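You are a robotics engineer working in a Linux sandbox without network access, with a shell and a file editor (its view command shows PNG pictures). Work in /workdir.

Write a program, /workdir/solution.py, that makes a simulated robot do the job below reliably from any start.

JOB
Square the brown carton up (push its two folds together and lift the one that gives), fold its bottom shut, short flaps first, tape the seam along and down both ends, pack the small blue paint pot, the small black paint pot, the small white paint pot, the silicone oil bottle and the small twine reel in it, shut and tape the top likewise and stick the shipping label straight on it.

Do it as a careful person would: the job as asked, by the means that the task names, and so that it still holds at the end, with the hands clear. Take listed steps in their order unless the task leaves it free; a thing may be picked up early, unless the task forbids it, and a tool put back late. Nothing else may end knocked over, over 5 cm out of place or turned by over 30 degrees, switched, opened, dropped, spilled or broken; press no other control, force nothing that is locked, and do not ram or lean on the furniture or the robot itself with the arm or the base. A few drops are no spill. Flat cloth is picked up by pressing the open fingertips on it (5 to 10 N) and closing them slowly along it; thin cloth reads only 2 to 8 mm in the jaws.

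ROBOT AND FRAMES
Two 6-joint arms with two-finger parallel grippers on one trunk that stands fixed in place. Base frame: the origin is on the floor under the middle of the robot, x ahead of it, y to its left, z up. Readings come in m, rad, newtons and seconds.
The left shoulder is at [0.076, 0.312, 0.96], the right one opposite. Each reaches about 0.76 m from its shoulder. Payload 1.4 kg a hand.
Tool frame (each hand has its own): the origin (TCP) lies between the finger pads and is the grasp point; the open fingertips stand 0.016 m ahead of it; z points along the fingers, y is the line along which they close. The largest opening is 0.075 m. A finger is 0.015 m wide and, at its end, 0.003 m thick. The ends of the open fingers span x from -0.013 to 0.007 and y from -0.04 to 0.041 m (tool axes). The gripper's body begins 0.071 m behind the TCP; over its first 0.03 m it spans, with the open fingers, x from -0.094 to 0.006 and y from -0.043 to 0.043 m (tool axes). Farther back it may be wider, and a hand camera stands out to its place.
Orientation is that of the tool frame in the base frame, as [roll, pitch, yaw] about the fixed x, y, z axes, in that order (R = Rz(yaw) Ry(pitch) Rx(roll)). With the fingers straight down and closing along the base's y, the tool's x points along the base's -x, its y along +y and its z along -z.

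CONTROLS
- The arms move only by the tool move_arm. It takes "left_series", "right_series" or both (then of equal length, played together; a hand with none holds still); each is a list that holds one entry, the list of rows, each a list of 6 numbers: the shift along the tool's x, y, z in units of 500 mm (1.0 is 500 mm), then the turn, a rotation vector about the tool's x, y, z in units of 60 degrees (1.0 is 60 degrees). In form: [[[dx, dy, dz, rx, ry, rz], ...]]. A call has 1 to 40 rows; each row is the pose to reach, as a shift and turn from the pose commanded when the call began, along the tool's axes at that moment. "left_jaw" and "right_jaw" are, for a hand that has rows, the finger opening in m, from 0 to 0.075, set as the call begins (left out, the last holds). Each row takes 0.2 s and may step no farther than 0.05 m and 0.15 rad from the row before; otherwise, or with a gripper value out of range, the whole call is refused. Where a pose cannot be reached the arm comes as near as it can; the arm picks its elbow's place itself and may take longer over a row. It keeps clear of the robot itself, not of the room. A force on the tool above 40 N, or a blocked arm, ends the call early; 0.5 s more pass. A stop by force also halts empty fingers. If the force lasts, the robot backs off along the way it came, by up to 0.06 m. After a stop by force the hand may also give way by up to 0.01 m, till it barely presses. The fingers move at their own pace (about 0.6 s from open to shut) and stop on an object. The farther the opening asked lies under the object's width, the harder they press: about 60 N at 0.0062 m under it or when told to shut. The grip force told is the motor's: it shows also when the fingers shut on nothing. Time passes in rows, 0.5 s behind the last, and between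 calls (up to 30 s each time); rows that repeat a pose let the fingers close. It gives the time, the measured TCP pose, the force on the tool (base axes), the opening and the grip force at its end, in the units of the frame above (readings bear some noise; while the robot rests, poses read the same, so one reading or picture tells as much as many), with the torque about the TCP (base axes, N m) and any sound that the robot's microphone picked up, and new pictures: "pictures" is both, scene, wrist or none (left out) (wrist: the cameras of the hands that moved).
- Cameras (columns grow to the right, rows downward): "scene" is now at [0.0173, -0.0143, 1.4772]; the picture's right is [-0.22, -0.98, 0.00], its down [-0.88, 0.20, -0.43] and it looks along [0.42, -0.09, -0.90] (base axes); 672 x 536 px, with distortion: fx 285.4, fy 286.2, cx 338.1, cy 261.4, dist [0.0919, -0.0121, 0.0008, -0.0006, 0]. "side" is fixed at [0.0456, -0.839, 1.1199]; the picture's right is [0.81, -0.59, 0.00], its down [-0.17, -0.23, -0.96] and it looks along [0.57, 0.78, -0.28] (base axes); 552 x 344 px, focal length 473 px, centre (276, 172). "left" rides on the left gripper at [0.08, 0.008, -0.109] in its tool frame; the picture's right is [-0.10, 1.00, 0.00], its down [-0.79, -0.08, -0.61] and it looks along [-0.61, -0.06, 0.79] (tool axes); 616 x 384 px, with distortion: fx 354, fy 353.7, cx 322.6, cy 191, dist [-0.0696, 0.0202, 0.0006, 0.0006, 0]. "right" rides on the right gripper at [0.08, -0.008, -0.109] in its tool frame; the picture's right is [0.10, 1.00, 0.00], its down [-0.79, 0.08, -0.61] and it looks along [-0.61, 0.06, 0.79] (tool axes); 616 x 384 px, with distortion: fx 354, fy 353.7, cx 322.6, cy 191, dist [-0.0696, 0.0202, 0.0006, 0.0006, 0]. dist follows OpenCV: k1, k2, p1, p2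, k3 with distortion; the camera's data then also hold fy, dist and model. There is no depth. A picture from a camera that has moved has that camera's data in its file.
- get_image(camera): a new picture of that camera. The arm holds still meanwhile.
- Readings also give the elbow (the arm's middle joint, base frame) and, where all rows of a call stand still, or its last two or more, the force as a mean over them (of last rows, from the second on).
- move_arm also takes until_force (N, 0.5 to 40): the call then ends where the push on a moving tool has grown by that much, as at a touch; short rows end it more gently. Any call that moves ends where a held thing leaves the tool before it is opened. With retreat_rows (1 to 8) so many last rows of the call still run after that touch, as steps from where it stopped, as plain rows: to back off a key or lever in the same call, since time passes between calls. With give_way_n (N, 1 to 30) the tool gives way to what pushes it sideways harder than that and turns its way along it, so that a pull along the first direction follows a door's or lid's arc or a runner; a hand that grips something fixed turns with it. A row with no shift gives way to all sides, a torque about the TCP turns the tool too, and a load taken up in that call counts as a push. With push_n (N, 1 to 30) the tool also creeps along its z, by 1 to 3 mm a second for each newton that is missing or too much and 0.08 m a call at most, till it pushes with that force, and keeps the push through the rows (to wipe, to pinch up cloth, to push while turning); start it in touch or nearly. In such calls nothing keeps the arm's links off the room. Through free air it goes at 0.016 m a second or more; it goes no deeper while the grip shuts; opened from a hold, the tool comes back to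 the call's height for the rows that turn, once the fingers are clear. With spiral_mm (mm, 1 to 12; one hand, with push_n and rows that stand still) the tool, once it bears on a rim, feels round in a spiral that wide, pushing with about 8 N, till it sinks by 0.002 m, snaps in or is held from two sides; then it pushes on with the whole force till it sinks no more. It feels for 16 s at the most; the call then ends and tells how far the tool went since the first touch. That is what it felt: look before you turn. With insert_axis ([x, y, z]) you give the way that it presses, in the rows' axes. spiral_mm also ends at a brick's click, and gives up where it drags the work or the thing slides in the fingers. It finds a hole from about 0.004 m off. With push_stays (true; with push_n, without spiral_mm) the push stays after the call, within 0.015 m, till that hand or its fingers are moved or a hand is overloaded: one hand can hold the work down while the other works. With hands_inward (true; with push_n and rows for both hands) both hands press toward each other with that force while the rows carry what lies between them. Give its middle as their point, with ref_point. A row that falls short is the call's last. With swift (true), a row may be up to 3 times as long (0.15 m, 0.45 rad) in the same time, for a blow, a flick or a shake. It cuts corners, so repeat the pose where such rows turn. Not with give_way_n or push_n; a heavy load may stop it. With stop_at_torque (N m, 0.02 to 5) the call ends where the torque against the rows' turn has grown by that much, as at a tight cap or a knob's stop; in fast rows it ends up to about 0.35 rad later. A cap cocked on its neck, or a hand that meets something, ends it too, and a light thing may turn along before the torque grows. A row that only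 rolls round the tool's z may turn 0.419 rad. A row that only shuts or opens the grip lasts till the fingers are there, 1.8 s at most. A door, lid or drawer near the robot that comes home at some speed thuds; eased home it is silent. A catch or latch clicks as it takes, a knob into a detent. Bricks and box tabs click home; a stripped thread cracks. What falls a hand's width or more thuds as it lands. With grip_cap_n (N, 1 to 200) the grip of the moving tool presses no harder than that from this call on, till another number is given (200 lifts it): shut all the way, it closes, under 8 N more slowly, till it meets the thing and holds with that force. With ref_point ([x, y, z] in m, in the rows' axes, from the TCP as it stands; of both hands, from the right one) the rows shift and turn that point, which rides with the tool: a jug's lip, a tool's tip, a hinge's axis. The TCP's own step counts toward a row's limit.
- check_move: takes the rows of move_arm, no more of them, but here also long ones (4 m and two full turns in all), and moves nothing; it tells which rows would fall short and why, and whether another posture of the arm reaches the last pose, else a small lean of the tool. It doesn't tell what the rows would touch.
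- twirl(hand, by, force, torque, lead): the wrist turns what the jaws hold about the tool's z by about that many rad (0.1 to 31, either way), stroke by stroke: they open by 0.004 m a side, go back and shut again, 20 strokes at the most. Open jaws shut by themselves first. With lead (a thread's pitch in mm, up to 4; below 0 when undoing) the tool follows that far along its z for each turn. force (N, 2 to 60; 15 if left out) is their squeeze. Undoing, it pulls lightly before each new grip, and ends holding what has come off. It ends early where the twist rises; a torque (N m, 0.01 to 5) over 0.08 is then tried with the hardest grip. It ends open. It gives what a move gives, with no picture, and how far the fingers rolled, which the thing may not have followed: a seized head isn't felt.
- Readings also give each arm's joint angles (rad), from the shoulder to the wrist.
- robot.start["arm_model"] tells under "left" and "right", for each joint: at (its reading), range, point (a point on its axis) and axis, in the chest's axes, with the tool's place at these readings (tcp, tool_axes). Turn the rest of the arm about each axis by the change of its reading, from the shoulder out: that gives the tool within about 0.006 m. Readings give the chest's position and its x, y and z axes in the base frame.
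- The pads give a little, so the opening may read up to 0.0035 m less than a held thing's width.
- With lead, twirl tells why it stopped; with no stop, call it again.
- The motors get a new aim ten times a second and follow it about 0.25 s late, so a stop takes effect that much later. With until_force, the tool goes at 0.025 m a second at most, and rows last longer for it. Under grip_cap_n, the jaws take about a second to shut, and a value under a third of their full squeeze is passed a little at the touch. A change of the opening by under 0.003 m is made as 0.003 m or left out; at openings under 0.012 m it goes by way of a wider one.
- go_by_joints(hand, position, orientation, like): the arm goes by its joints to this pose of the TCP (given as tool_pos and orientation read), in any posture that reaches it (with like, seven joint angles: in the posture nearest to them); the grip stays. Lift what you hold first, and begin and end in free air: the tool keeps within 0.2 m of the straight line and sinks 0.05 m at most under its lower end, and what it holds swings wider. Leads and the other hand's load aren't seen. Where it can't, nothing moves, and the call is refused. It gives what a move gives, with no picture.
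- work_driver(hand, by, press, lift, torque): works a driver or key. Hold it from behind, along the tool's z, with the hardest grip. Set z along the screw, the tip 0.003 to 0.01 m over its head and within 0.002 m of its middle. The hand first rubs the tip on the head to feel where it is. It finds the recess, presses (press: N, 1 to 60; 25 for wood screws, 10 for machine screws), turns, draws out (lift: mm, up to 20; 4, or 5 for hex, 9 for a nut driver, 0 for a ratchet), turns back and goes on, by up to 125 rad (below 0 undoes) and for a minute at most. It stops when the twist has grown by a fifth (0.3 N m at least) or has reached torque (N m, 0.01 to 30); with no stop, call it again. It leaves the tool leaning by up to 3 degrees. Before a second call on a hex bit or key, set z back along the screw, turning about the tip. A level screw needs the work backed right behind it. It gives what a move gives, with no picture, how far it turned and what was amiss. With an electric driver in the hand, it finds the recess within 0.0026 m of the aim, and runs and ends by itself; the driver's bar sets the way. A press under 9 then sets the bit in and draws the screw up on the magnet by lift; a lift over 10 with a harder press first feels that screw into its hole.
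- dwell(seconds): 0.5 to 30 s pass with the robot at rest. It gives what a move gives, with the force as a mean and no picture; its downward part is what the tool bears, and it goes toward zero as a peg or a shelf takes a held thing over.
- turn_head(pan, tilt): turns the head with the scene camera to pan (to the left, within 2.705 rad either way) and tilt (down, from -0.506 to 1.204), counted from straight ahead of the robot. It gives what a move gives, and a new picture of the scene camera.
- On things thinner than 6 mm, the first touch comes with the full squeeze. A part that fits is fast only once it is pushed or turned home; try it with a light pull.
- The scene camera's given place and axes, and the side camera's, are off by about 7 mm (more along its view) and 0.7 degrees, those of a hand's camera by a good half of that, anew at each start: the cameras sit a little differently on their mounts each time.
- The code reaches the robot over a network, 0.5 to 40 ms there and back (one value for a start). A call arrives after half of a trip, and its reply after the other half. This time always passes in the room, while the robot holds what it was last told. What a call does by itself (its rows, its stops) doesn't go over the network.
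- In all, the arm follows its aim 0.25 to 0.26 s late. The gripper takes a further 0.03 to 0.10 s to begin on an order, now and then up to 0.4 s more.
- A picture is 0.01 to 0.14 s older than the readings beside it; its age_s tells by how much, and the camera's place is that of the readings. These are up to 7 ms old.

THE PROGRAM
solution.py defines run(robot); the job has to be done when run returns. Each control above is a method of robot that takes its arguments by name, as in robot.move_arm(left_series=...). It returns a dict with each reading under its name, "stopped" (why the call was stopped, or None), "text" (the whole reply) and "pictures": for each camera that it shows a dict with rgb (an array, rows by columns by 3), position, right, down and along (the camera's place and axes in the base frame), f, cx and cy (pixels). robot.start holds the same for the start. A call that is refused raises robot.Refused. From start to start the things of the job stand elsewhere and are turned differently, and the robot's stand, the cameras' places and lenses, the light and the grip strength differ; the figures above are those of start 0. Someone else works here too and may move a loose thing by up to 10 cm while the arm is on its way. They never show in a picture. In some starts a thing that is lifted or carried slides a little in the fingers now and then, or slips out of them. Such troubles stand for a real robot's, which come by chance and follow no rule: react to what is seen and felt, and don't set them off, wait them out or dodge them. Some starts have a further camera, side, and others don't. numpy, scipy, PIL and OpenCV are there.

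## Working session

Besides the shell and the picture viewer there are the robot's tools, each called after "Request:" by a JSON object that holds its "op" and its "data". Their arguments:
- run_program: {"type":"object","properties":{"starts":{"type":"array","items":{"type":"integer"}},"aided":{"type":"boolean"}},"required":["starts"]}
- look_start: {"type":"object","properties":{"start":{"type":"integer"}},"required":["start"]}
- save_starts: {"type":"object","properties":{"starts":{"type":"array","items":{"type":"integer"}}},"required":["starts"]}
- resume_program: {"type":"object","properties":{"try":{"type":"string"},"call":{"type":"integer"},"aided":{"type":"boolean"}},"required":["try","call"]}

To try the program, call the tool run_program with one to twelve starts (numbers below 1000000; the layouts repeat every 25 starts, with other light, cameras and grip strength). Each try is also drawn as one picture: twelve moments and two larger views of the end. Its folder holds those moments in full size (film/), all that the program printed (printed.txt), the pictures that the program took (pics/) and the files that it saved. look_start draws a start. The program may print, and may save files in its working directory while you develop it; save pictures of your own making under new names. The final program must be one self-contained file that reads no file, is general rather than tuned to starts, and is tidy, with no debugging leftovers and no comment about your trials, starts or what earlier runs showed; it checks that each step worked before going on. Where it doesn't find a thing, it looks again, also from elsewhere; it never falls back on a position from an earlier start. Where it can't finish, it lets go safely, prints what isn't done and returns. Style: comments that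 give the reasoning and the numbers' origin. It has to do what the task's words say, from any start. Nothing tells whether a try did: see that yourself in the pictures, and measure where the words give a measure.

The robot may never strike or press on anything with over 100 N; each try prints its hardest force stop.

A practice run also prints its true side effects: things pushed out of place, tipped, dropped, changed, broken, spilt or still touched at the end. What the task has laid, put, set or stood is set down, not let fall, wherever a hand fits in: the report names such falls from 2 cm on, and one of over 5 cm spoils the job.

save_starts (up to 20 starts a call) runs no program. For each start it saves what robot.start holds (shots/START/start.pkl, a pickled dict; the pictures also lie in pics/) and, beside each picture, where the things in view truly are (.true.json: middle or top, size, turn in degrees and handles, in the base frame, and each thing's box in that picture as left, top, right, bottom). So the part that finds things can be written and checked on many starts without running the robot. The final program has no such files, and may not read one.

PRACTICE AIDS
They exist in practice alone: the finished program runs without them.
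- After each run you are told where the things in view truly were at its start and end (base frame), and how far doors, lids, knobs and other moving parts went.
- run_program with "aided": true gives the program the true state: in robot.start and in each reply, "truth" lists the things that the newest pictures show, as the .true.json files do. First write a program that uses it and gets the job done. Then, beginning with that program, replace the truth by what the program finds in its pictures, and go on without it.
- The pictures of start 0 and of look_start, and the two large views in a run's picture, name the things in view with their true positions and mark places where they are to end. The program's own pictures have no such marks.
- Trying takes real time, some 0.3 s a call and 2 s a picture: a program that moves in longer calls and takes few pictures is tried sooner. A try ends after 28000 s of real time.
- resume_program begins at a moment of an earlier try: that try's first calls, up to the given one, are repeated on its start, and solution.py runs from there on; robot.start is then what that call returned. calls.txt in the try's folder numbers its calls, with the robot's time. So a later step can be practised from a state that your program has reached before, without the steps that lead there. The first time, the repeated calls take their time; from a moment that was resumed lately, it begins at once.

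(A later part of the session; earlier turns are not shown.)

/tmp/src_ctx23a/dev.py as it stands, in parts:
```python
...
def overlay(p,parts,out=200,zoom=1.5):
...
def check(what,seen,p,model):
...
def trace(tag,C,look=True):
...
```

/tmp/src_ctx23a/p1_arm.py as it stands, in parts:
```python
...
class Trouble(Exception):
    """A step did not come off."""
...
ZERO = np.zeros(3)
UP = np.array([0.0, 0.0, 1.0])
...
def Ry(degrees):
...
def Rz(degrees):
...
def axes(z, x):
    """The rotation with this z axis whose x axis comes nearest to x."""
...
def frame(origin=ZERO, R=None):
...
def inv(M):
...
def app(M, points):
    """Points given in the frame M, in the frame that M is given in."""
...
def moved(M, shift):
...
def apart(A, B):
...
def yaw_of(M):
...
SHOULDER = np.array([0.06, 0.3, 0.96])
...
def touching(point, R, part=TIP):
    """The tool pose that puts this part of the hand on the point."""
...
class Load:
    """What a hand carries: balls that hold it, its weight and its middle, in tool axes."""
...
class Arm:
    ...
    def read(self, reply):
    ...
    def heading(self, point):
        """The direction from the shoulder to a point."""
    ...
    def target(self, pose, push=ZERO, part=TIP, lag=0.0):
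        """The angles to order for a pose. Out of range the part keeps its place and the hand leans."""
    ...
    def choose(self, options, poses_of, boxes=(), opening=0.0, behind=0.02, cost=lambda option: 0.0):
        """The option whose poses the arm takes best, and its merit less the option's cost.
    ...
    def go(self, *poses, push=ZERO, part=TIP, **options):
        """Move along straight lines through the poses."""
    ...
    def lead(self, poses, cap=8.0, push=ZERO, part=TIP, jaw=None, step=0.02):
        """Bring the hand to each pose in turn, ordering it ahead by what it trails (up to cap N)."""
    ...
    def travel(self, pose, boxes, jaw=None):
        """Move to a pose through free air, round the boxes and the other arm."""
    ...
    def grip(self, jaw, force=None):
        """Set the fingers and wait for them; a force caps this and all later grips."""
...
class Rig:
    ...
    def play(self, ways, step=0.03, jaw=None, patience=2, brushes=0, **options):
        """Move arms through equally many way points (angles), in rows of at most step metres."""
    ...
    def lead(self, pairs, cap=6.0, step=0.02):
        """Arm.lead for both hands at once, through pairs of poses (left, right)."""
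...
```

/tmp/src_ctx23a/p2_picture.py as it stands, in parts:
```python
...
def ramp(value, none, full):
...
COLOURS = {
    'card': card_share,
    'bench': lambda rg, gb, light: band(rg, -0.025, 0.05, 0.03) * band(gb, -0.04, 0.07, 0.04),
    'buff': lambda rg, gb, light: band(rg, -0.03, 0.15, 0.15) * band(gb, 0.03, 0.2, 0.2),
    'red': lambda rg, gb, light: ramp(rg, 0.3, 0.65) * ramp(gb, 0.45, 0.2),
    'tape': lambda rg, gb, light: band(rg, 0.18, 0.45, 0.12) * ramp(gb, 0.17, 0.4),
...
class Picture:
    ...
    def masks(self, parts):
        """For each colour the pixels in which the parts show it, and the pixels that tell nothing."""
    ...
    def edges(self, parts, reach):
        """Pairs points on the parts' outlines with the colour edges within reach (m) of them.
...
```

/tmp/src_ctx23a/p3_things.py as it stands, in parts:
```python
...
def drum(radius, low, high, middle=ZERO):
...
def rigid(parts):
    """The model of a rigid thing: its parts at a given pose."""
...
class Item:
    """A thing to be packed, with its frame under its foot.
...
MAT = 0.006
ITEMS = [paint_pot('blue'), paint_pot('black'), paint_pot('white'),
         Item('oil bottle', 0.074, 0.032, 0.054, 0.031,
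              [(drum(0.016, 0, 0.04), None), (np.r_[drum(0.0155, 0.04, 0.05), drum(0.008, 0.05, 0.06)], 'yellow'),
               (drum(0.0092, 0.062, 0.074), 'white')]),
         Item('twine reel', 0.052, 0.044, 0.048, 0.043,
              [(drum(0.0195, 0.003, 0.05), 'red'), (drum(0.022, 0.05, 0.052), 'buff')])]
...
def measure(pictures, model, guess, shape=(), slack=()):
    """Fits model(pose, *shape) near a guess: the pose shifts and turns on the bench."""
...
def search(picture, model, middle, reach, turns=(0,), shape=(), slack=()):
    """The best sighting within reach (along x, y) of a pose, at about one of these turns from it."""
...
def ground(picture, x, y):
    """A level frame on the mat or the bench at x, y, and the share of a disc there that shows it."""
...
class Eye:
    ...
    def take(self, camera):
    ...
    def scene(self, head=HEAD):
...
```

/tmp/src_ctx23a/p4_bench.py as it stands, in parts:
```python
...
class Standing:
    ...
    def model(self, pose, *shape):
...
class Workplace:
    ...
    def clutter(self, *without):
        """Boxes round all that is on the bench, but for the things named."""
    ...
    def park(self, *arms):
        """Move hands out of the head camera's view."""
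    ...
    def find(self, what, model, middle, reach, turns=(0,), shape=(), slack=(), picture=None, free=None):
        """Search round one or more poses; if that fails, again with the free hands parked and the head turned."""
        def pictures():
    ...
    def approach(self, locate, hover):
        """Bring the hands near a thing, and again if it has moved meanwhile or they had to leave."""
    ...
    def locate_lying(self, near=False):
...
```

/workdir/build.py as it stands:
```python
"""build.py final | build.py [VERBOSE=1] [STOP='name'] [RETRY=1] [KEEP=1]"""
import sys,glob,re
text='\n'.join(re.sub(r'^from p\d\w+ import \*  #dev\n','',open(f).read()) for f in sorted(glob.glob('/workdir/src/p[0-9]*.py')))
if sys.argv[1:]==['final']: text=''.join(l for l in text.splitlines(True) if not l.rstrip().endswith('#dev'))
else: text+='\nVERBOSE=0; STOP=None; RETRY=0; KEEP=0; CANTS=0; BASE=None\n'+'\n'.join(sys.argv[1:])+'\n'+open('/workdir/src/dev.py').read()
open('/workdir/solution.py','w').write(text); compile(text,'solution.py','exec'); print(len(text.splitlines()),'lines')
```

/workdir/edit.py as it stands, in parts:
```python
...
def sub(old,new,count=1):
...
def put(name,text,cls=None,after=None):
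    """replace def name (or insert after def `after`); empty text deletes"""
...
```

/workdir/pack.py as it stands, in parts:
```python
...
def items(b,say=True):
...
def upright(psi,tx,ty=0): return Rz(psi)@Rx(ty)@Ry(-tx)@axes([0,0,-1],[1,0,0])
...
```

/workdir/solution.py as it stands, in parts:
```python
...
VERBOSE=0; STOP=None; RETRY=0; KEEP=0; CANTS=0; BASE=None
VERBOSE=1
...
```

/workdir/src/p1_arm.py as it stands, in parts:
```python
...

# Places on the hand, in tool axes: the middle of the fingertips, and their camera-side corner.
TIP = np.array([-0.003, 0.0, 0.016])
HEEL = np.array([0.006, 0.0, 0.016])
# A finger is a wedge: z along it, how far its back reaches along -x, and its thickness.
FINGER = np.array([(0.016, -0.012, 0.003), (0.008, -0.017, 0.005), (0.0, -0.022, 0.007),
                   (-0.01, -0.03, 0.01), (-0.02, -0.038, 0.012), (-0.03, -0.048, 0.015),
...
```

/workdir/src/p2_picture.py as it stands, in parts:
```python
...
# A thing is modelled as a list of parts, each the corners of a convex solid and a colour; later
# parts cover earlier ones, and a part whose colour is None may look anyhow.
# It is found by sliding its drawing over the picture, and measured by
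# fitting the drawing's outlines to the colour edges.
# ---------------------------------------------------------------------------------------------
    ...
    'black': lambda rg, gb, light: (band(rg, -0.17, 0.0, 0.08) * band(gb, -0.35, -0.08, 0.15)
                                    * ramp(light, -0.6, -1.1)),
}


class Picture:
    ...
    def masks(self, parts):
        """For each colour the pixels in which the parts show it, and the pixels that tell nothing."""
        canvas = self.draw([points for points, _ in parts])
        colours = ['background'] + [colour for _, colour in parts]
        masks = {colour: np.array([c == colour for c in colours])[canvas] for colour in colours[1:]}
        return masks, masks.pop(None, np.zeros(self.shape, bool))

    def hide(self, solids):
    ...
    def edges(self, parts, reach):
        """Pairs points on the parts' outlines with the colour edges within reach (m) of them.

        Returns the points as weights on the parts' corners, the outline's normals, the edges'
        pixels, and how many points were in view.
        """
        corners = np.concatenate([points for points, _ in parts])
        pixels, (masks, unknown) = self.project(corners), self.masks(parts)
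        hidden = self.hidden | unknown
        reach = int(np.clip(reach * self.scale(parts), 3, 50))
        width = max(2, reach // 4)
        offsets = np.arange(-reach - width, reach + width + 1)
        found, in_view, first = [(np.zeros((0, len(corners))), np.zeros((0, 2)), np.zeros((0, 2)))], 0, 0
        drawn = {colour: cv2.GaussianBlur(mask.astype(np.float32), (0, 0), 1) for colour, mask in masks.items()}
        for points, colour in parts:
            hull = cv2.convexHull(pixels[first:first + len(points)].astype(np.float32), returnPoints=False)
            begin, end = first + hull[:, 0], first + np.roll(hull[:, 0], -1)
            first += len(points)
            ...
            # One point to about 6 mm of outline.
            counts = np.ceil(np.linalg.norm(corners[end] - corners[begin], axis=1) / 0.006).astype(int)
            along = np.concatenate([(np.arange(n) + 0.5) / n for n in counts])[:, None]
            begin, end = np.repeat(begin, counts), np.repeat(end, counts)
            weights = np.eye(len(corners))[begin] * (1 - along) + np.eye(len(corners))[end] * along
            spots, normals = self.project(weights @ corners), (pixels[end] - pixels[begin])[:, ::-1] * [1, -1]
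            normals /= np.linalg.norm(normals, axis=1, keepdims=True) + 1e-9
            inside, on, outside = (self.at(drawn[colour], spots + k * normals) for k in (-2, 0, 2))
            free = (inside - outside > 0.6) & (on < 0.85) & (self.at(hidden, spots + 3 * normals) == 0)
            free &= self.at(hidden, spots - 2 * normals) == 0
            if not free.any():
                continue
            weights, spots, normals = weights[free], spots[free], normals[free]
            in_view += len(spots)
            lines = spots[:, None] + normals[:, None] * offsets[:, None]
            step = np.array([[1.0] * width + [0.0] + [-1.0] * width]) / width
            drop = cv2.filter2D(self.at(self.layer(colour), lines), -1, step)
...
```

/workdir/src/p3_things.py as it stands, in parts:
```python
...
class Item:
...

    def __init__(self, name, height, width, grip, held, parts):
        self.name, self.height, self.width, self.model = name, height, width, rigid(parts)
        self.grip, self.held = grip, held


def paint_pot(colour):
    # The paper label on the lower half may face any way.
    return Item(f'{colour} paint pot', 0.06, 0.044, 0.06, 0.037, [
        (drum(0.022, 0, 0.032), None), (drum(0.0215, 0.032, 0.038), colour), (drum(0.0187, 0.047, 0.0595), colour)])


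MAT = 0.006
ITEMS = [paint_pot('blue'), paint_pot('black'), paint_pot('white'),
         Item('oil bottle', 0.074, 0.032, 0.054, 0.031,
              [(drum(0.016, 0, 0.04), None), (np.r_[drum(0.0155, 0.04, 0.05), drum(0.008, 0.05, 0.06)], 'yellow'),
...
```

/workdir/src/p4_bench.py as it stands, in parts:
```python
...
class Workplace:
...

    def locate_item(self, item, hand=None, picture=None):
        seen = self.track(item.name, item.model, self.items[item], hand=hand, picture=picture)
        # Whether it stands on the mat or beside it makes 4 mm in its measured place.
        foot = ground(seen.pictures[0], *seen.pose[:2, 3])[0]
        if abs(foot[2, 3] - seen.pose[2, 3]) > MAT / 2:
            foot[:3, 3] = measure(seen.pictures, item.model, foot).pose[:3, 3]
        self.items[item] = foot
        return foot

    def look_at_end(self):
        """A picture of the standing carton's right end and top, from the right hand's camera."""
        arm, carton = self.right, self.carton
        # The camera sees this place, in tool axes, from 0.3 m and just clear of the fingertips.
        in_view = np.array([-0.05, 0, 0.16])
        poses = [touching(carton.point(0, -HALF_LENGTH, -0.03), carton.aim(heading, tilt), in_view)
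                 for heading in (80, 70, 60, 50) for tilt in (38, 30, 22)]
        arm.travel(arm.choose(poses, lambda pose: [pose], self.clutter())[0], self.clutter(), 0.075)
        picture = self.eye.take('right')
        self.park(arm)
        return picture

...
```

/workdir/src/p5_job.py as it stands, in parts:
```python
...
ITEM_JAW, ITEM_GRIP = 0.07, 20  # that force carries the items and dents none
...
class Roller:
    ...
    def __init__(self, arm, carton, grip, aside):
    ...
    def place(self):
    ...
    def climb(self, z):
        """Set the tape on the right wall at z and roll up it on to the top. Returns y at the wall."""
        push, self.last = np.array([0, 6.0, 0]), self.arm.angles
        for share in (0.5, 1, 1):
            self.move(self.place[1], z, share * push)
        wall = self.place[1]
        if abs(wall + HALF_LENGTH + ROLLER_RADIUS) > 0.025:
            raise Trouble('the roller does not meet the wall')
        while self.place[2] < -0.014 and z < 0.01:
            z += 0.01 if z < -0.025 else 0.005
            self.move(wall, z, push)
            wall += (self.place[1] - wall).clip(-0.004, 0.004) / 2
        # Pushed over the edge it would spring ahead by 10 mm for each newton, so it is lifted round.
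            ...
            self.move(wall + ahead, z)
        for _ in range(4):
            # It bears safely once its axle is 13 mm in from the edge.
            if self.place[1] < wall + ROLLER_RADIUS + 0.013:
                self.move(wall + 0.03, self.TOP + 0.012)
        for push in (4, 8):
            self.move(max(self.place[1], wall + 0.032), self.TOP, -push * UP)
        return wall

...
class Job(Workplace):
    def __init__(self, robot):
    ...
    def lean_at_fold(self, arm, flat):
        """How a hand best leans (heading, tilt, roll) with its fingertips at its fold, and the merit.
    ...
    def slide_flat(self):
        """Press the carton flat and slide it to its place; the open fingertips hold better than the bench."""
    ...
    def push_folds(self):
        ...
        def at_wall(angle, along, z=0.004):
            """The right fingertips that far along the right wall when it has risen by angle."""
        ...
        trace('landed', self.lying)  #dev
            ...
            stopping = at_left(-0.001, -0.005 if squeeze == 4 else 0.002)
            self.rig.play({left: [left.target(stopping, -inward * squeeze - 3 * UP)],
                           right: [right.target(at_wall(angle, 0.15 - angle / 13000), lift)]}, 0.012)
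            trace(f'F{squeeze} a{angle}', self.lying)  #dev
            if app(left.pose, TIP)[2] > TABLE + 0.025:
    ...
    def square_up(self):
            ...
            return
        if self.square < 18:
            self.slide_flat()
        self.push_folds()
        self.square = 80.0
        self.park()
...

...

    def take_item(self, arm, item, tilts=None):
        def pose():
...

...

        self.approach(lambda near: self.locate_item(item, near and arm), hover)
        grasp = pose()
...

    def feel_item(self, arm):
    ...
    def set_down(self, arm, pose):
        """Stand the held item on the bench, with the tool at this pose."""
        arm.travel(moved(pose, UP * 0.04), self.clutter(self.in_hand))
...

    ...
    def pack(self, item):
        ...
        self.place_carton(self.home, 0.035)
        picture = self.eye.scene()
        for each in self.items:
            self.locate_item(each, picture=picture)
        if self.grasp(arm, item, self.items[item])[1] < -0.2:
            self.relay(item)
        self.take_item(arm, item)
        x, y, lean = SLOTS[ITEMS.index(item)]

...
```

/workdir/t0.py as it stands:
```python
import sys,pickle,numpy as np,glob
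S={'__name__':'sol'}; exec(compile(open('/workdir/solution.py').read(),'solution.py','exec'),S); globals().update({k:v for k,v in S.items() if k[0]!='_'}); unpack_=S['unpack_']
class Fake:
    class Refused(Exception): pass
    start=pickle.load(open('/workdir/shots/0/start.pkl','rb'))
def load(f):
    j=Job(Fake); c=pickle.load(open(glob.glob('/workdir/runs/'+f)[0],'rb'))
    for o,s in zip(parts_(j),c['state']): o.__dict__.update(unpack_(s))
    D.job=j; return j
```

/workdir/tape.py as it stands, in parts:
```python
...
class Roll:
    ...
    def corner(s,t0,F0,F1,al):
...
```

```bash
cd /workdir && cat > /tmp/e.py <<'EOF'
from edit import *
sub('''        self.grip, self.held = grip, held
''','''        self.grip, self.held = grip, held
        self.lying = frame([height / 2, 0, width / 2], Rz(180) @ Ry(90))  # with its foot toward x, its own x down

    def stands(self, pose):
        return pose[2, 2] > 0.5

    def under(self, pose):
        """The point under its middle on which it rests."""
        return app(pose, ZERO if self.stands(pose) else [self.width / 2, 0, self.height / 2])
''')
sub("Item('oil bottle', 0.074, 0.032, 0.054, 0.031,","Item('oil bottle', 0.074, 0.032, 0.049, 0.031,")
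put('locate_item','''
    def locate_item(self, item, hand=None, picture=None):
        """If it is not seen as it was, it has been moved, or it has fallen and may lie any way round."""
        near, pose = self.eye.take(hand.name) if hand else picture or self.eye.scene(), self.items[item]
        seen = measure([near], item.model, pose)
        if hand and not seen.clear:
            seen = search(near, item.model, pose, (0.03, 0.03))
        check(item.name, seen, near, item.model)  #dev
        if not seen.clear:
            either = frame(item.under(pose)) @ [frame(), item.lying]
            seen = self.find(item.name, item.model, either, (0.16, 0.16) if hand else (0.24, 0.24),
                             range(0, 360, 30), picture=near)
        # Whether it is on the mat or beside it makes 4 mm in its measured place.
        under = item.under(seen.pose)
        rise = ground(seen.pictures[0], *under[:2])[0][:3, 3] - under
        if abs(rise[2]) > MAT / 2:
            seen = measure(seen.pictures, item.model, moved(seen.pose, rise))
        self.items[item] = seen.pose
        return seen.pose
''')
put('take_item','''
    def take_item(self, arm, item, grasp_of):
        """Take it with the tool pose that grasp_of gives for its place, and lift it."""
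        stands = item.stands(self.items[item])

        def locate(near):
            if item.stands(self.locate_item(item, near and arm)) != stands:
                raise Trouble(f'the {item.name} ' + ('lies on its side' if stands else 'stands after all'))
            return self.items[item]

        def hover():
            # 20 mm toward the camera's side, so that it sees the whole item.
            arm.travel(moved(grasp_of(self.items[item]) @ frame([0.02, 0, 0]), UP * 0.05), self.clutter(), ITEM_JAW)

        self.approach(locate, hover)
        grasp = grasp_of(self.items[item])
        if VERBOSE: print('   grasp', arm.name, np.round(arm.chosen, 3))  #dev
        arm.lead([moved(grasp, UP * z) for z in (0.04, 0.025, 0.01, 0, 0)], 6)
        trace('at', self.items[item])  #dev
        if arm.grip(0, ITEM_GRIP) > item.held + 0.004 and stands:
            # Too deep: the fingertips are on its shoulder.
            arm.grip(0.06)
            arm.lead([moved(grasp, UP * 0.006)] * 2, 6)
            arm.grip(0)
        if not item.held - 0.008 < arm.opening < item.width + 0.004:
            raise Trouble(f'the fingers missed the {item.name}')
        trace('grip', self.items[item])  #dev
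        # One ball holds all of it that hangs below the fingers; each weighs under 1 N.
        arm.load = Load([*app(inv(grasp) @ self.items[item], UP * 0.02), 0.032], 0.6)
        self.in_hand, self.taken_at = item, grasp
        arm.go(moved(grasp, UP * 0.05), step=0.015)
        self.feel_item(arm)
''')
put('relay','''
    def free_places(self):
        """Bare places on the bench or the mat that both hands reach."""
        picture = self.eye.scene()
        places = [ground(picture, x, y) for x in np.arange(self.edge + 0.04, 0.55, 0.015)
                  for y in np.arange(-0.15, 0.2, 0.015) if np.hypot(x - SHOULDER[0], y + SHOULDER[1]) < 0.56]
        places = [foot for foot, even in places if even > 0.8]
        if not places:
            raise Trouble('there is no free place between the hands')
        return places

    def carrying_cost(self, start, goal):
        """A long way is a risk, and so is a place from which a thing that falls would reach the floor."""
        return 0.2 * apart(start, goal) + 1.5 * max(0, self.edge + 0.11 - goal[0, 3])

    def stand_item(self, item):
        """Fingers that slant toward a lying item's foot take it across its middle, and turn it upright.

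        If neither hand can slant that way, it is only laid down with its foot away from the hand.
        """
        start, places, boxes = self.items[item], self.free_places(), self.clutter(item)

        def holding(place, slant, side):
            return place @ touching(UP * item.height / 2, Ry(slant) @ axes([1, 0, 0], side * UP), PAD)

        def poses(place, way):
            return [moved(holding(place, *way), UP * z) for z in (0, 0.05)]

        # With the camera underneath (side 1) the hand clears the bench up to 55 degrees, else up to 35.
        ways = {arm: arm.choose(((55, 1), (35, -1), (0, 1), (0, -1), (15, -1), (-15, 1)), lambda way: poses(start, way),
                                boxes, ITEM_JAW, cost=lambda way: 0.2 * (way[0] < 35)) for arm in self.rig.arms}
        arm = max(ways, key=lambda arm: ways[arm][1])
        way = ways[arm][0]
        goals = [foot @ frame(R=Rz(arm.heading(foot[:3, 3]) + by)) @ (item.lying if way[0] < 35 else frame())
                 for foot in places for by in range(-60, 61, 20)]
        goal, merit = arm.choose(goals, lambda goal: poses(goal, way), boxes, ITEM_JAW,
                                 cost=lambda goal: self.carrying_cost(start, goal))
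        print('   stand', arm.name, way, round(ways[arm][1], 2), goal[:3, 3], round(merit, 2), np.round(arm.chosen, 3))  #dev
        self.take_item(arm, item, lambda place: holding(place, *way))
        self.set_down(arm, holding(goal, *way))
        self.items[item] = goal
        self.park(arm)

    def relay(self, item):
        """The left hand brings an item to the free place at which the right one takes it best."""
        arm, start = self.left, self.items[item]
        goal = max(self.free_places(), key=lambda foot: sum(self.grasp(hand, item, foot)[1] for hand in self.rig.arms)
                   - self.carrying_cost(start, foot))
        tilts = max(([15], [25], [35]), key=lambda tilts: sum(self.grasp(arm, item, foot, tilts)[1]
                                                              for foot in (start, goal)))
        if VERBOSE: print('   relay', goal[:3, 3], round(self.edge, 3), tilts, [round(self.grasp(hand, item, goal)[1], 2) for hand in self.rig.arms])  #dev
        self.take_item(arm, item, lambda foot: self.grasp(arm, item, foot, tilts)[0])
        self.set_down(arm, self.grasp(arm, item, goal, tilts)[0])
        self.items[item] = goal
        self.park(arm)

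    def fetch_item(self, item):
        """Get an item upright into the right hand."""
        picture = self.eye.scene()
        for each in self.items:
            self.locate_item(each, picture=picture)
        for moves in itertools.count():
            if item.stands(self.items[item]):
                break
            if moves == 3:
                raise Trouble(f'the {item.name} does not stay upright')
            self.stand_item(item)
            self.locate_item(item)
        if self.grasp(self.right, item, self.items[item])[1] < -0.2:
            self.relay(item)
        self.take_item(self.right, item, lambda foot: self.grasp(self.right, item, foot)[0])
''')
sub('''        picture = self.eye.scene()
        for each in self.items:
            self.locate_item(each, picture=picture)
        if self.grasp(arm, item, self.items[item])[1] < -0.2:
            self.relay(item)
        self.take_item(arm, item)
''','''        self.fetch_item(item)
''')
sub('''HEEL = np.array([0.006, 0.0, 0.016])
''','''HEEL = np.array([0.006, 0.0, 0.016])
PAD = np.array([-0.005, 0.0, 0.006])
''')
sub("# Places on the hand, in tool axes: the middle of the fingertips, and their camera-side corner.","# Places on the hand, in tool axes: the middle of the fingertips, their camera-side corner, the pads' middle.")
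sub('"""Stand the held item on the bench, with the tool at this pose."""','"""Set the held item down on the bench, with the tool at this pose."""')
# squaring
sub('''        if self.square < 18:
            self.slide_flat()
''','''        # Half opened, it need not be pressed flat again, unless it has slid too near the items.
        if self.square < 18 or self.lean_at_fold(self.left, self.lying)[1] < -0.15:
            self.slide_flat()
''')
sub('''        for _ in range(4):
            self.locate_lying()
            if apart(self.lying, goal) < 0.015 and abs(yaw_of(inv(goal) @ self.lying)) < 7 and self.square < 3:
                return
''','''        for strokes in range(4):
            self.locate_lying()
            if (apart(self.lying, goal) < 0.015 and abs(yaw_of(inv(goal) @ self.lying)) < 7
                    and (self.square < 3 or strokes)):
                return
''')
sub('''            self.rig.play({left: [left.target(stopping, -inward * squeeze - 3 * UP)],
                           right: [right.target(at_wall(angle, 0.15 - angle / 13000), lift)]}, 0.012)
''','''            # Flat card is stiff between the hands, so they meet it slowly.
            self.rig.play({left: [left.target(stopping, -inward * squeeze - 3 * UP)],
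                           right: [right.target(at_wall(angle, 0.15 - angle / 13000), lift)]},
                          0.004 if squeeze == 4 else 0.012)
''')
EOF
PYTHONPATH=. python /tmp/e.py && python build.py VERBOSE=1 RETRY=1 && ls runs/141_start167/see* runs/141_start154/see* runs/136_start113/see* runs/136_start106/see* runs/105_start26/see* | tr '\n' ' '
cat > /tmp/t1.py <<'EOF'
exec(open('t0.py').read())
import time
ims=[]
for f in sorted(glob.glob('runs/141_start167/see*')+glob.glob('runs/141_start154/see*')+glob.glob('runs/136_start113/see*')+glob.glob('runs/136_start106/see*')+glob.glob('runs/105_start26/see*')):
    d,what,M,shape,t=pickle.load(open(f,'rb'))
    it=[i for i in ITEMS if i.name==what]
    if not it: continue
    it=it[0]; key=(f[:17],what,len(d['hidden']))
    S.setdefault('cnt',{}); S['cnt'][key]=S['cnt'].get(key,0)+1
    if S['cnt'][key]>2: continue
    p=object.__new__(Picture); p.__dict__.update(d); t0=time.time()
    hand=p.shape[0]<400
    r=[search(p,it.model,frame(it.under(M))@A,(0.16,0.16) if hand else (0.24,0.24),range(0,360,30)) for A in (frame(),it.lying)]
    v=[x for n,x in t.items() if what in n]; v=v[0] if v else {}
    print(f[9:],what,'hand' if hand else 'scene',v.get('centre'),v.get('tilt'),v.get('yaw'),*[f'| {it.under(s.pose)[:2]} {np.degrees(np.arctan2(s.pose[1,2],s.pose[0,2])):.0f} {s.share:.2f} {s.score:.2f} {s.doubt[:2].max()*1e3:.1f}' for s in r],f'{time.time()-t0:.1f}s')
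    b=max(r,key=lambda s:s.merit); ims.append(overlay(p,it.model(b.pose),200,2.5))
while len(ims)%7: ims.append(ims[0]*0)
cv2.imwrite('v/m.png',np.vstack([np.hstack(ims[i:i+7]) for i in range(0,len(ims),7)]))
EOF
python /tmp/t1.py
```

```text
2897 lines
runs/105_start26/see0101_021.pkl runs/105_start26/see0118_025.pkl runs/105_start26/see0522_105.pkl runs/105_start26/see0525_107.pkl runs/105_start26/see0526_108.pkl runs/105_start26/see0556_115.pkl runs/105_start26/see0602_123.pkl runs/105_start26/see0602_124.pkl runs/105_start26/see0603_125.pkl runs/105_start26/see0607_128.pkl runs/105_start26/see0607_129.pkl runs/105_start26/see0608_130.pkl runs/105_start26/see0613_132.pkl runs/105_start26/see0615_133.pkl runs/105_start26/see0618_134.pkl runs/105_start26/see0643_142.pkl runs/105_start26/see0643_143.pkl runs/105_start26/see0645_144.pkl runs/105_start26/see0650_146.pkl runs/105_start26/see0652_147.pkl runs/105_start26/see0655_148.pkl runs/105_start26/see0679_154.pkl runs/105_start26/see0680_157.pkl runs/105_start26/see0680_158.pkl runs/105_start26/see0684_160.pkl runs/105_start26/see0685_161.pkl runs/136_start106/see0119_025.pkl runs/136_start106/see0375_067.pkl runs/136_start106/see0490_090.pkl runs/136_start106/see0491_091.pkl runs/136_start106/see0493_092.pkl runs/136_start106/see0495_093.pkl runs/136_start106/see0546_112.pkl runs/136_start106/see0615_140.pkl runs/136_start113/see0068_016.pkl runs/136_start113/see0119_026.pkl runs/136_start113/see0289_051.pkl runs/136_start113/see0289_052.pkl runs/136_start113/see0497_089.pkl runs/136_start113/see0549_110.pkl runs/136_start113/see0550_111.pkl runs/136_start113/see0566_113.pkl runs/136_start113/see0583_121.pkl runs/136_start113/see0583_123.pkl runs/136_start113/see0587_128.pkl runs/136_start113/see0588_129.pkl runs/136_start113/see0611_135.pkl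 runs/136_start113/see0615_141.pkl runs/136_start113/see0616_142.pkl runs/136_start113/see0941_202.pkl runs/136_start113/see0942_203.pkl runs/136_start113/see0944_204.pkl runs/136_start113/see0946_205.pkl runs/136_start113/see0956_209.pkl runs/136_start113/see0957_210.pkl runs/136_start113/see0959_211.pkl runs/136_start113/see0961_212.pkl runs/136_start113/see0971_216.pkl runs/136_start113/see0972_217.pkl runs/136_start113/see0974_218.pkl runs/136_start113/see0976_219.pkl runs/141_start154/see0102_022.pkl runs/141_start154/see0102_023.pkl runs/141_start154/see0103_024.pkl runs/141_start154/see0105_025.pkl runs/141_start154/see0107_026.pkl runs/141_start154/see0167_036.pkl runs/141_start154/see0184_040.pkl runs/141_start154/see0586_116.pkl runs/141_start154/see0586_119.pkl runs/141_start154/see0699_152.pkl runs/141_start154/see0721_162.pkl runs/141_start154/see0722_163.pkl runs/141_start154/see0746_173.pkl runs/141_start154/see0747_174.pkl runs/141_start154/see0771_184.pkl runs/141_start154/see0772_185.pkl runs/141_start154/see0796_195.pkl runs/141_start154/see0797_196.pkl runs/141_start154/see0821_206.pkl runs/141_start154/see0822_207.pkl runs/141_start167/see0611_124.pkl runs/141_start167/see0611_125.pkl runs/141_start167/see0612_126.pkl runs/141_start167/see0616_129.pkl runs/141_start167/see0616_130.pkl runs/141_start167/see0617_131.pkl runs/141_start167/see0622_133.pkl runs/141_start167/see0624_134.pkl runs/141_start167/see0647_140.pkl runs/141_start167/see0647_141.pkl runs/141_start167/see0649_144.pkl runs/141_start167/see0652_146.pkl runs/141_start167/see0653_147.pkl runs/141_start167/see0676_153.pkl runs/141_start167/see0676_154.pkl runs/141_start167/see0677_155.pkl runs/141_start167/see0684_159.pkl runs/141_start167/see0685_160.pkl runs/141_start167/see0708_166.pkl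 runs/141_start167/see0708_167.pkl runs/141_start167/see0709_168.pkl runs/141_start167/see0713_171.pkl runs/141_start167/see0716_173.pkl runs/141_start167/see0717_174.pkl runs/141_start167/see0740_180.pkl runs/141_start167/see0741_183.pkl runs/141_start167/see0741_184.pkl runs/141_start167/see0745_186.pkl runs/141_start167/see0746_187.pkl start26/see0522_105.pkl white paint pot scene [0.414, 0.12, 0.776] 0 91.0 | [0.408 0.109] 0 0.97 0.88 1.4 | [0.408 0.109] 20 1.00 0.89 3.3 4.0s
start26/see0525_107.pkl white paint pot hand [0.414, 0.12, 0.776] 0 91.0 | [0.411 0.115] 0 1.00 0.72 0.6 | [0.399 0.119] -24 0.38 0.67 1.8 1.6s
start26/see0526_108.pkl white paint pot scene [0.414, 0.12, 0.776] 0 91.0 | [ 0.485 -0.066] 0 0.81 0.31 2.9 | [ 0.511 -0.056] -108 0.94 0.38 6.3 4.4s
start26/see0556_115.pkl oil bottle hand [0.488, 0.127, 0.783] 0 102.0 | [0.48  0.129] 0 1.00 0.77 0.7 | [0.495 0.12 ] -28 0.47 0.62 2.1 2.9s
start26/see0602_123.pkl oil bottle scene [0.47, 0.086, 0.762] 90 70.0 | [0.435 0.072] 0 0.45 0.54 1.9 | [0.432 0.085] -18 0.71 0.77 4.9 7.5s
start26/see0602_124.pkl oil bottle scene [0.47, 0.086, 0.762] 90 70.0 | [0.434 0.072] 0 0.41 0.55 2.0 | [0.432 0.085] -18 0.74 0.77 4.9 7.2s
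start26/see0613_132.pkl oil bottle hand [0.47, 0.086, 0.762] 90 70.0 | [0.47  0.073] 0 0.16 0.44 1.0 | [0.467 0.08 ] -19 0.95 0.77 1.9 2.9s
start106/see0546_112.pkl blue paint pot scene [0.421, 0.225, 0.776] 0 -123.0 | [0.417 0.22 ] 0 1.00 0.94 1.3 | [0.418 0.221] 31 1.00 0.96 2.7 4.4s
start106/see0615_140.pkl black paint pot hand [0.434, 0.172, 0.776] 0 -93.0 | [0.591 0.171] 0 0.15 0.62 8.2 | [0.554 0.169] 163 0.95 0.75 2.3 1.6s
start113/see0549_110.pkl black paint pot hand [0.443, 0.164, 0.776] 0 -83.0 | [0.453 0.173] 0 0.72 0.76 0.8 | [0.448 0.169] 114 0.59 0.68 3.0 1.6s
start113/see0550_111.pkl black paint pot scene [0.443, 0.164, 0.776] 0 -83.0 | [0.41  0.157] 0 0.17 0.46 6.8 | [0.418 0.154] 81 0.71 0.57 5.0 4.5s
start113/see0583_121.pkl black paint pot scene [0.457, 0.156, 0.776] 0 -106.0 | [0.453 0.156] 0 1.00 0.89 1.3 | [0.454 0.158] 15 1.00 0.92 3.1 4.3s
start113/see0583_123.pkl white paint pot scene [0.484, 0.042, 0.773] 13 -88.0 | [0.483 0.039] 0 0.84 0.78 1.6 | [0.485 0.045] -11 1.00 0.84 3.4 4.0s
start113/see0587_128.pkl black paint pot hand [0.457, 0.156, 0.776] 0 -106.0 | [0.466 0.161] 0 0.93 0.87 0.6 | [0.466 0.16 ] 135 0.61 0.77 2.2 1.6s
start154/see0586_116.pkl white paint pot scene [0.519, 0.167, 0.762] 96 112.0 | [0.515 0.143] 0 1.00 0.90 1.7 | [0.519 0.143] 31 0.97 0.89 3.6 4.1s
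start154/see0586_119.pkl twine reel scene [0.403, 0.073, 0.772] 0 108.0 | [0.403 0.055] 0 1.00 0.81 1.0 | [0.399 0.054] 12 0.48 0.58 2.7 8.8s
start154/see0699_152.pkl white paint pot hand [0.519, 0.167, 0.762] 96 112.0 | [0.52  0.158] 0 0.32 0.63 3.1 | [0.538 0.144] 119 0.47 0.69 3.1 1.7s
start154/see0721_162.pkl white paint pot hand [0.519, 0.167, 0.761] 96 111.0 | [0.673 0.028] 0 0.29 0.55 4.2 | [0.716 0.036] 17 0.51 0.76 3.0 1.6s
start154/see0722_163.pkl white paint pot scene [0.519, 0.167, 0.761] 96 111.0 | [0.673 0.039] 0 0.62 0.70 2.6 | [0.533 0.152] -152 0.97 0.80 3.2 4.2s
start167/see0611_124.pkl oil bottle scene [0.469, 0.051, 0.762] 90 -116.0 | [0.427 0.046] 0 0.50 0.54 2.2 | [0.427 0.061] -32 0.75 0.76 4.7 7.6s
start167/see0611_125.pkl oil bottle scene [0.469, 0.051, 0.762] 90 -116.0 | [0.427 0.046] 0 0.53 0.53 2.2 | [0.429 0.06 ] -30 0.82 0.73 4.8 7.9s
start167/see0622_133.pkl oil bottle hand [0.469, 0.051, 0.762] 90 -116.0 | [0.461 0.041] 0 0.25 0.46 1.1 | [0.456 0.049] -26 0.93 0.77 1.9 3.1s
start167/see0652_146.pkl oil bottle hand [0.469, 0.051, 0.762] 90 -116.0 | [0.46  0.041] 0 0.24 0.46 1.2 | [0.456 0.048] -26 0.95 0.77 1.9 3.0s
```

View /workdir/v/m.png

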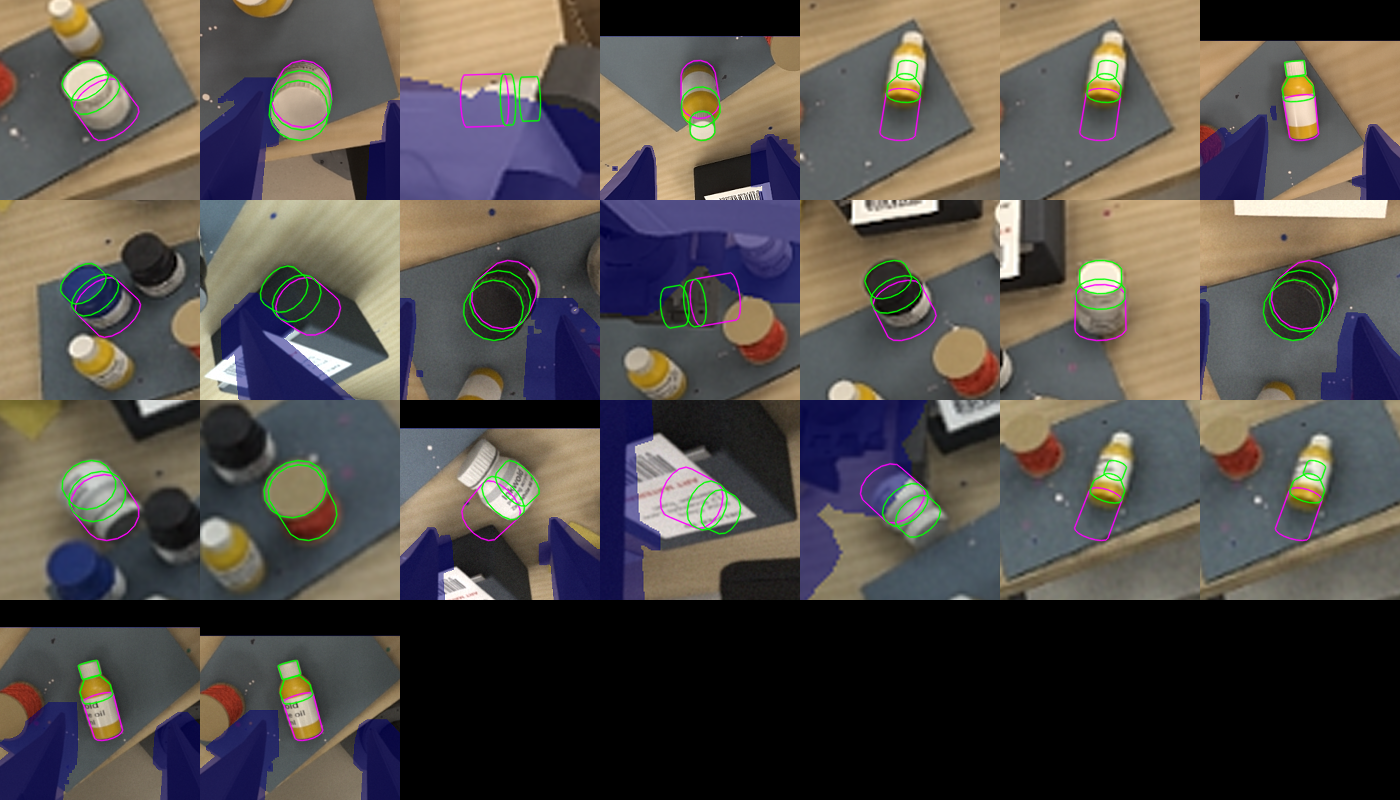

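```bash
cd /workdir && cat > /tmp/e.py <<'EOF'
from edit import *
sub('''        return masks, masks.pop(None, np.zeros(self.shape, bool))
''','''        unknown = masks.pop(None, masks.get('thing', np.zeros(self.shape, bool)))
        if 'thing' in masks:
            masks['thing'] = canvas > 0
        return masks, unknown
''')
sub('''        hidden = self.hidden | unknown
        reach =''','''        reach =''')
sub('''            free = (inside - outside > 0.6)''','''            hidden = self.hidden if colour == 'thing' else self.hidden | unknown
            free = (inside - outside > 0.6)''')
sub('''                                    * ramp(light, -0.6, -1.1)),
''','''                                    * ramp(light, -0.6, -1.1)),
    'thing': lambda *tones: 1 - np.maximum(COLOURS['bench'](*tones), COLOURS['mat'](*tones)),
''')
sub('''# parts cover earlier ones, and a part whose colour is None may look anyhow.
# It is found by sliding its drawing over the picture, and measured by
# fitting the drawing's outlines to the colour edges.''','''# parts cover earlier ones. A part whose colour is None may look anyhow; with 'thing' it only has to
# stand out from the bench and the mat. A thing is found by sliding its drawing over the picture, and
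# measured by fitting the drawing's outlines to the colour edges.''')
sub('''        self.grip, self.held = grip, held
''','''        self.grip, self.held = grip, held
        self.outlined = rigid([(points, colour or 'thing') for points, colour in parts])
''')
EOF
PYTHONPATH=. python /tmp/e.py && python build.py VERBOSE=1 RETRY=1 
cat > /tmp/t1.py <<'EOF'
exec(open('t0.py').read())
import time
ims=[]
for f in sorted(sum([glob.glob(f'runs/{a}/see*') for a in sys.argv[1:]],[])):
    d,what,M,shape,t=pickle.load(open(f,'rb'))
    it=[i for i in ITEMS if i.name==what]
    if not it: continue
    it=it[0]; key=(f[:17],what,len(d['hidden']))
    S.setdefault('cnt',{}); S['cnt'][key]=S['cnt'].get(key,0)+1
    if S['cnt'][key]>(2 if len(d['hidden'])<400 else 1): continue
    p=object.__new__(Picture); p.__dict__.update(d); t0=time.time()
    hand=p.shape[0]<400
    r=[search(p,it.outlined,frame(it.under(M))@A,(0.08,0.08) if hand else (0.16,0.16),T) for A,T in ((frame(),(0,)),(it.lying,range(0,360,30)))]
    v=[x for n,x in t.items() if what in n]; v=v[0] if v else {}
    print(f[9:-4],what[:5],'hand' if hand else 'scene',v.get('centre',[0,0])[:2],v.get('tilt'),v.get('yaw'),*[f'| {it.under(s.pose)[:2]} {np.degrees(np.arctan2(s.pose[1,2],s.pose[0,2])):.0f} {s.share:.2f} {s.score:.2f} {s.doubt[:2].max()*1e3:.1f}' for s in r],f'{time.time()-t0:.1f}s')
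    b=max(r,key=lambda s:s.merit); ims.append(overlay(p,it.outlined(b.pose),170,2.5))
while len(ims)%8: ims.append(ims[0]*0)
cv2.imwrite('v/m.png',np.vstack([np.hstack(ims[i:i+8]) for i in range(0,len(ims),8)]))
EOF
python /tmp/t1.py 141_start167 141_start154 136_start113 136_start106 105_start26 141_start168
```

```text
2902 lines
start26/see0522_105 white scene [0.414, 0.12] 0 91.0 | [0.409 0.11 ] 0 0.99 0.86 1.1 | [0.417 0.112] -160 0.74 0.79 2.2 2.9s
start26/see0525_107 white hand [0.414, 0.12] 0 91.0 | [0.411 0.115] 0 1.00 0.80 0.5 | [0.412 0.114] 162 0.36 0.64 2.0 1.1s
start26/see0556_115 oil b hand [0.488, 0.127] 0 102.0 | [0.482 0.127] 0 0.88 0.80 0.6 | [0.501 0.117] -30 0.45 0.55 0.8 1.4s
start26/see0602_123 oil b scene [0.47, 0.086] 90 70.0 | [0.435 0.074] 0 0.44 0.54 2.0 | [0.433 0.084] -11 0.53 0.63 4.3 4.1s
start26/see0613_132 oil b hand [0.47, 0.086] 90 70.0 | [0.472 0.076] 0 0.31 0.46 0.8 | [0.467 0.08 ] -19 0.97 0.79 0.8 1.4s
start106/see0546_112 blue  scene [0.421, 0.225] 0 -123.0 | [0.418 0.221] 0 1.00 0.84 1.1 | [0.418 0.222] 28 0.72 0.78 1.9 2.9s
start106/see0615_140 black hand [0.434, 0.172] 0 -93.0 | [0.44  0.165] 0 0.55 0.51 0.6 | [0.441 0.16 ] 120 0.57 0.53 0.8 1.0s
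start113/see0549_110 black hand [0.443, 0.164] 0 -83.0 | [0.453 0.173] 0 0.60 0.72 0.7 | [0.449 0.178] 137 0.30 0.62 1.4 1.0s
start113/see0550_111 black scene [0.443, 0.164] 0 -83.0 | [0.412 0.158] 0 0.27 0.46 2.8 | [0.423 0.168] -122 0.62 0.50 2.2 3.2s
start113/see0583_123 white scene [0.484, 0.042] 13 -88.0 | [0.483 0.042] 0 0.77 0.76 1.5 | [0.485 0.045] -10 0.81 0.84 1.9 3.1s
start113/see0587_128 black hand [0.457, 0.156] 0 -106.0 | [0.466 0.161] 0 0.77 0.80 0.5 | [0.467 0.161] 142 0.46 0.65 1.2 1.1s
start154/see0586_116 white scene [0.519, 0.167] 96 112.0 | [0.515 0.143] 0 0.86 0.84 1.7 | [0.519 0.143] 30 0.86 0.84 2.5 2.9s
start154/see0586_119 twine scene [0.403, 0.073] 0 108.0 | [0.403 0.055] 0 1.00 0.81 1.0 | [0.387 0.051] 13 0.48 0.58 3.3 2.9s
start154/see0699_152 white hand [0.519, 0.167] 96 112.0 | [0.51  0.158] 0 0.26 0.54 1.0 | [0.521 0.152] 16 0.60 0.75 1.1 1.0s
start154/see0721_162 white hand [0.519, 0.167] 96 111.0 | [0.509 0.159] 0 0.34 0.49 1.1 | [0.516 0.152] 14 0.65 0.72 1.2 1.0s
start167/see0611_124 oil b scene [0.469, 0.051] 90 -116.0 | [0.428 0.048] 0 0.48 0.53 2.4 | [0.427 0.059] -15 0.67 0.63 4.2 3.9s
start167/see0622_133 oil b hand [0.469, 0.051] 90 -116.0 | [0.463 0.045] 0 0.38 0.43 0.9 | [0.456 0.049] -26 0.93 0.78 0.8 1.3s
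start167/see0652_146 oil b hand [0.469, 0.051] 90 -116.0 | [0.462 0.045] 0 0.34 0.44 0.7 | [0.456 0.048] -26 0.96 0.78 0.8 1.3s
start168/see0600_122 blue  scene [0.347, 0.169] 96 147.0 | [0.515 0.011] 0 0.43 0.43 1.7 | [0.515 0.01 ] -175 0.44 0.39 1.8 2.8s
```

View /workdir/v/m.png

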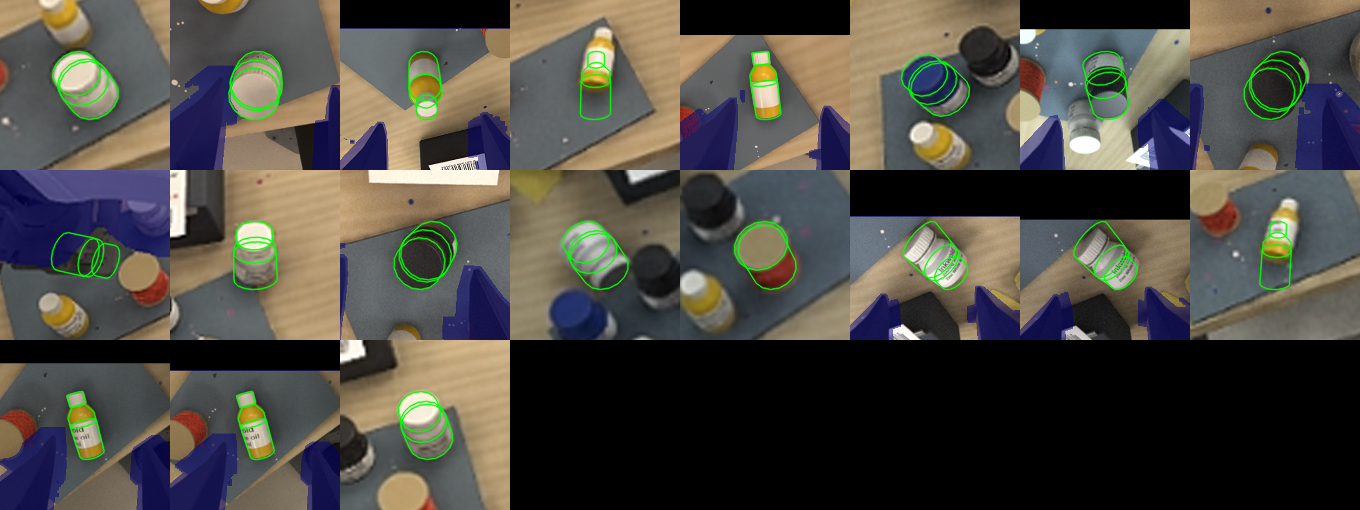

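```bash
cd /workdir && cat > /tmp/e.py <<'EOF'
from edit import *
sub('''    def __init__(self, name, height, width, grip, held, parts):''','''    def __init__(self, name, height, width, grip, held, parts, base=()):''')
sub('''rigid([(points, colour or 'thing') for points, colour in parts])''','''rigid([*base, *((points, colour or 'thing') for points, colour in parts)])''')
EOF
cat > /tmp/t2.py <<'EOF'
exec(open('t0.py').read())
import time
ims=[]
oil=ITEMS[3]
oil.outlined=rigid([(drum(0.016,0,0.01),'yellow'),(drum(0.016, 0.011, 0.04), 'thing'), (np.r_[drum(0.0155, 0.04, 0.05), drum(0.008, 0.05, 0.06)], 'yellow'),(drum(0.0092, 0.062, 0.074), 'white')])
for f in ['105_start26/see0602_123','105_start26/see0613_132','105_start26/see0556_115','141_start154/see0586_116','141_start154/see0699_152','141_start154/see0721_162','141_start167/see0611_124','141_start167/see0622_133','141_start168/see0600_122']:
    d,what,M,shape,t=pickle.load(open('runs/'+f+'.pkl','rb'))
    it=[i for i in ITEMS if i.name==what][0]
    p=object.__new__(Picture); p.__dict__.update(d); t0=time.time()
    hand=p.shape[0]<400
    r=[search(p,it.outlined,frame(it.under(M))@A,(0.08,0.08) if hand else (0.24,0.24),T) for A,T in ((frame(),(0,)),(it.lying,range(0,180,30)),(frame(R=Rz(180))@it.lying,range(0,180,30)))]
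    v=[x for n,x in t.items() if what in n]; v=v[0] if v else {}
    print(f[9:],what[:5],'hand' if hand else 'scene',v.get('centre',[0,0])[:2],v.get('tilt'),v.get('yaw'),*[f'| {it.under(s.pose)[:2]} {np.degrees(np.arctan2(s.pose[1,2],s.pose[0,2])):.0f} {s.share:.2f} {s.score:.2f} {s.doubt[:2].max()*1e3:.1f}' for s in r],f'{time.time()-t0:.1f}s')
    b=max(r,key=lambda s:s.merit); ims.append(overlay(p,it.outlined(b.pose),260,2.0))
    if '699' in f: ims.append(overlay(p,[(it.outlined(b.pose)[0][0][:1].repeat(2,0),None),(it.outlined(b.pose)[2][0][-1:].repeat(2,0),None)],260,2.0))
while len(ims)%5: ims.append(ims[0]*0)
cv2.imwrite('v/m.png',np.vstack([np.hstack(ims[i:i+5]) for i in range(0,len(ims),5)]))
EOF
python /tmp/t2.py
```

```text
26/see0602_123 oil b scene [0.47, 0.086] 90 70.0 | [0.433 0.076] 0 0.52 0.53 2.7 | [0.431 0.087] -33 0.49 0.54 3.6 | [0.437 0.084] -19 0.42 0.54 3.8 8.6s
26/see0613_132 oil b hand [0.47, 0.086] 90 70.0 | [0.472 0.075] 0 0.22 0.48 1.3 | [0.467 0.08 ] -19 0.96 0.80 0.9 | [0.467 0.08 ] -19 0.96 0.80 0.9 2.3s
26/see0556_115 oil b hand [0.488, 0.127] 0 102.0 | [0.483 0.127] 0 0.72 0.74 0.6 | [0.498 0.12 ] -23 0.33 0.59 1.2 | [0.497 0.118] -17 0.29 0.55 1.3 2.0s
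154/see0586_116 white scene [0.519, 0.167] 96 112.0 | [0.515 0.143] 0 0.86 0.84 1.7 | [0.532 0.15 ] -152 0.74 0.75 2.5 | [0.519 0.144] 23 0.87 0.83 2.4 6.3s
154/see0699_152 white hand [0.519, 0.167] 96 112.0 | [0.51  0.158] 0 0.26 0.54 1.0 | [0.52  0.151] -159 0.40 0.81 0.9 | [0.517 0.151] 14 0.72 0.77 1.3 1.7s
154/see0721_162 white hand [0.519, 0.167] 96 111.0 | [0.509 0.159] 0 0.34 0.49 1.1 | [0.523 0.154] -158 0.46 0.67 1.0 | [0.516 0.152] 15 0.65 0.72 1.3 1.6s
167/see0611_124 oil b scene [0.469, 0.051] 90 -116.0 | [0.427 0.047] 0 0.45 0.52 2.3 | [0.429 0.059] -22 0.49 0.55 4.2 | [0.428 0.059] -15 0.53 0.54 4.1 7.8s
167/see0622_133 oil b hand [0.469, 0.051] 90 -116.0 | [0.464 0.043] 0 0.30 0.46 0.9 | [0.456 0.049] -26 0.91 0.79 0.8 | [0.456 0.049] -25 0.88 0.79 0.8 2.3s
168/see0600_122 blue  scene [0.347, 0.169] 96 147.0 | [0.515 0.011] 0 0.43 0.43 1.7 | [0.516 0.009] -171 0.42 0.39 1.9 | [0.525 0.01 ] 0 0.41 0.40 1.7 5.7s
```

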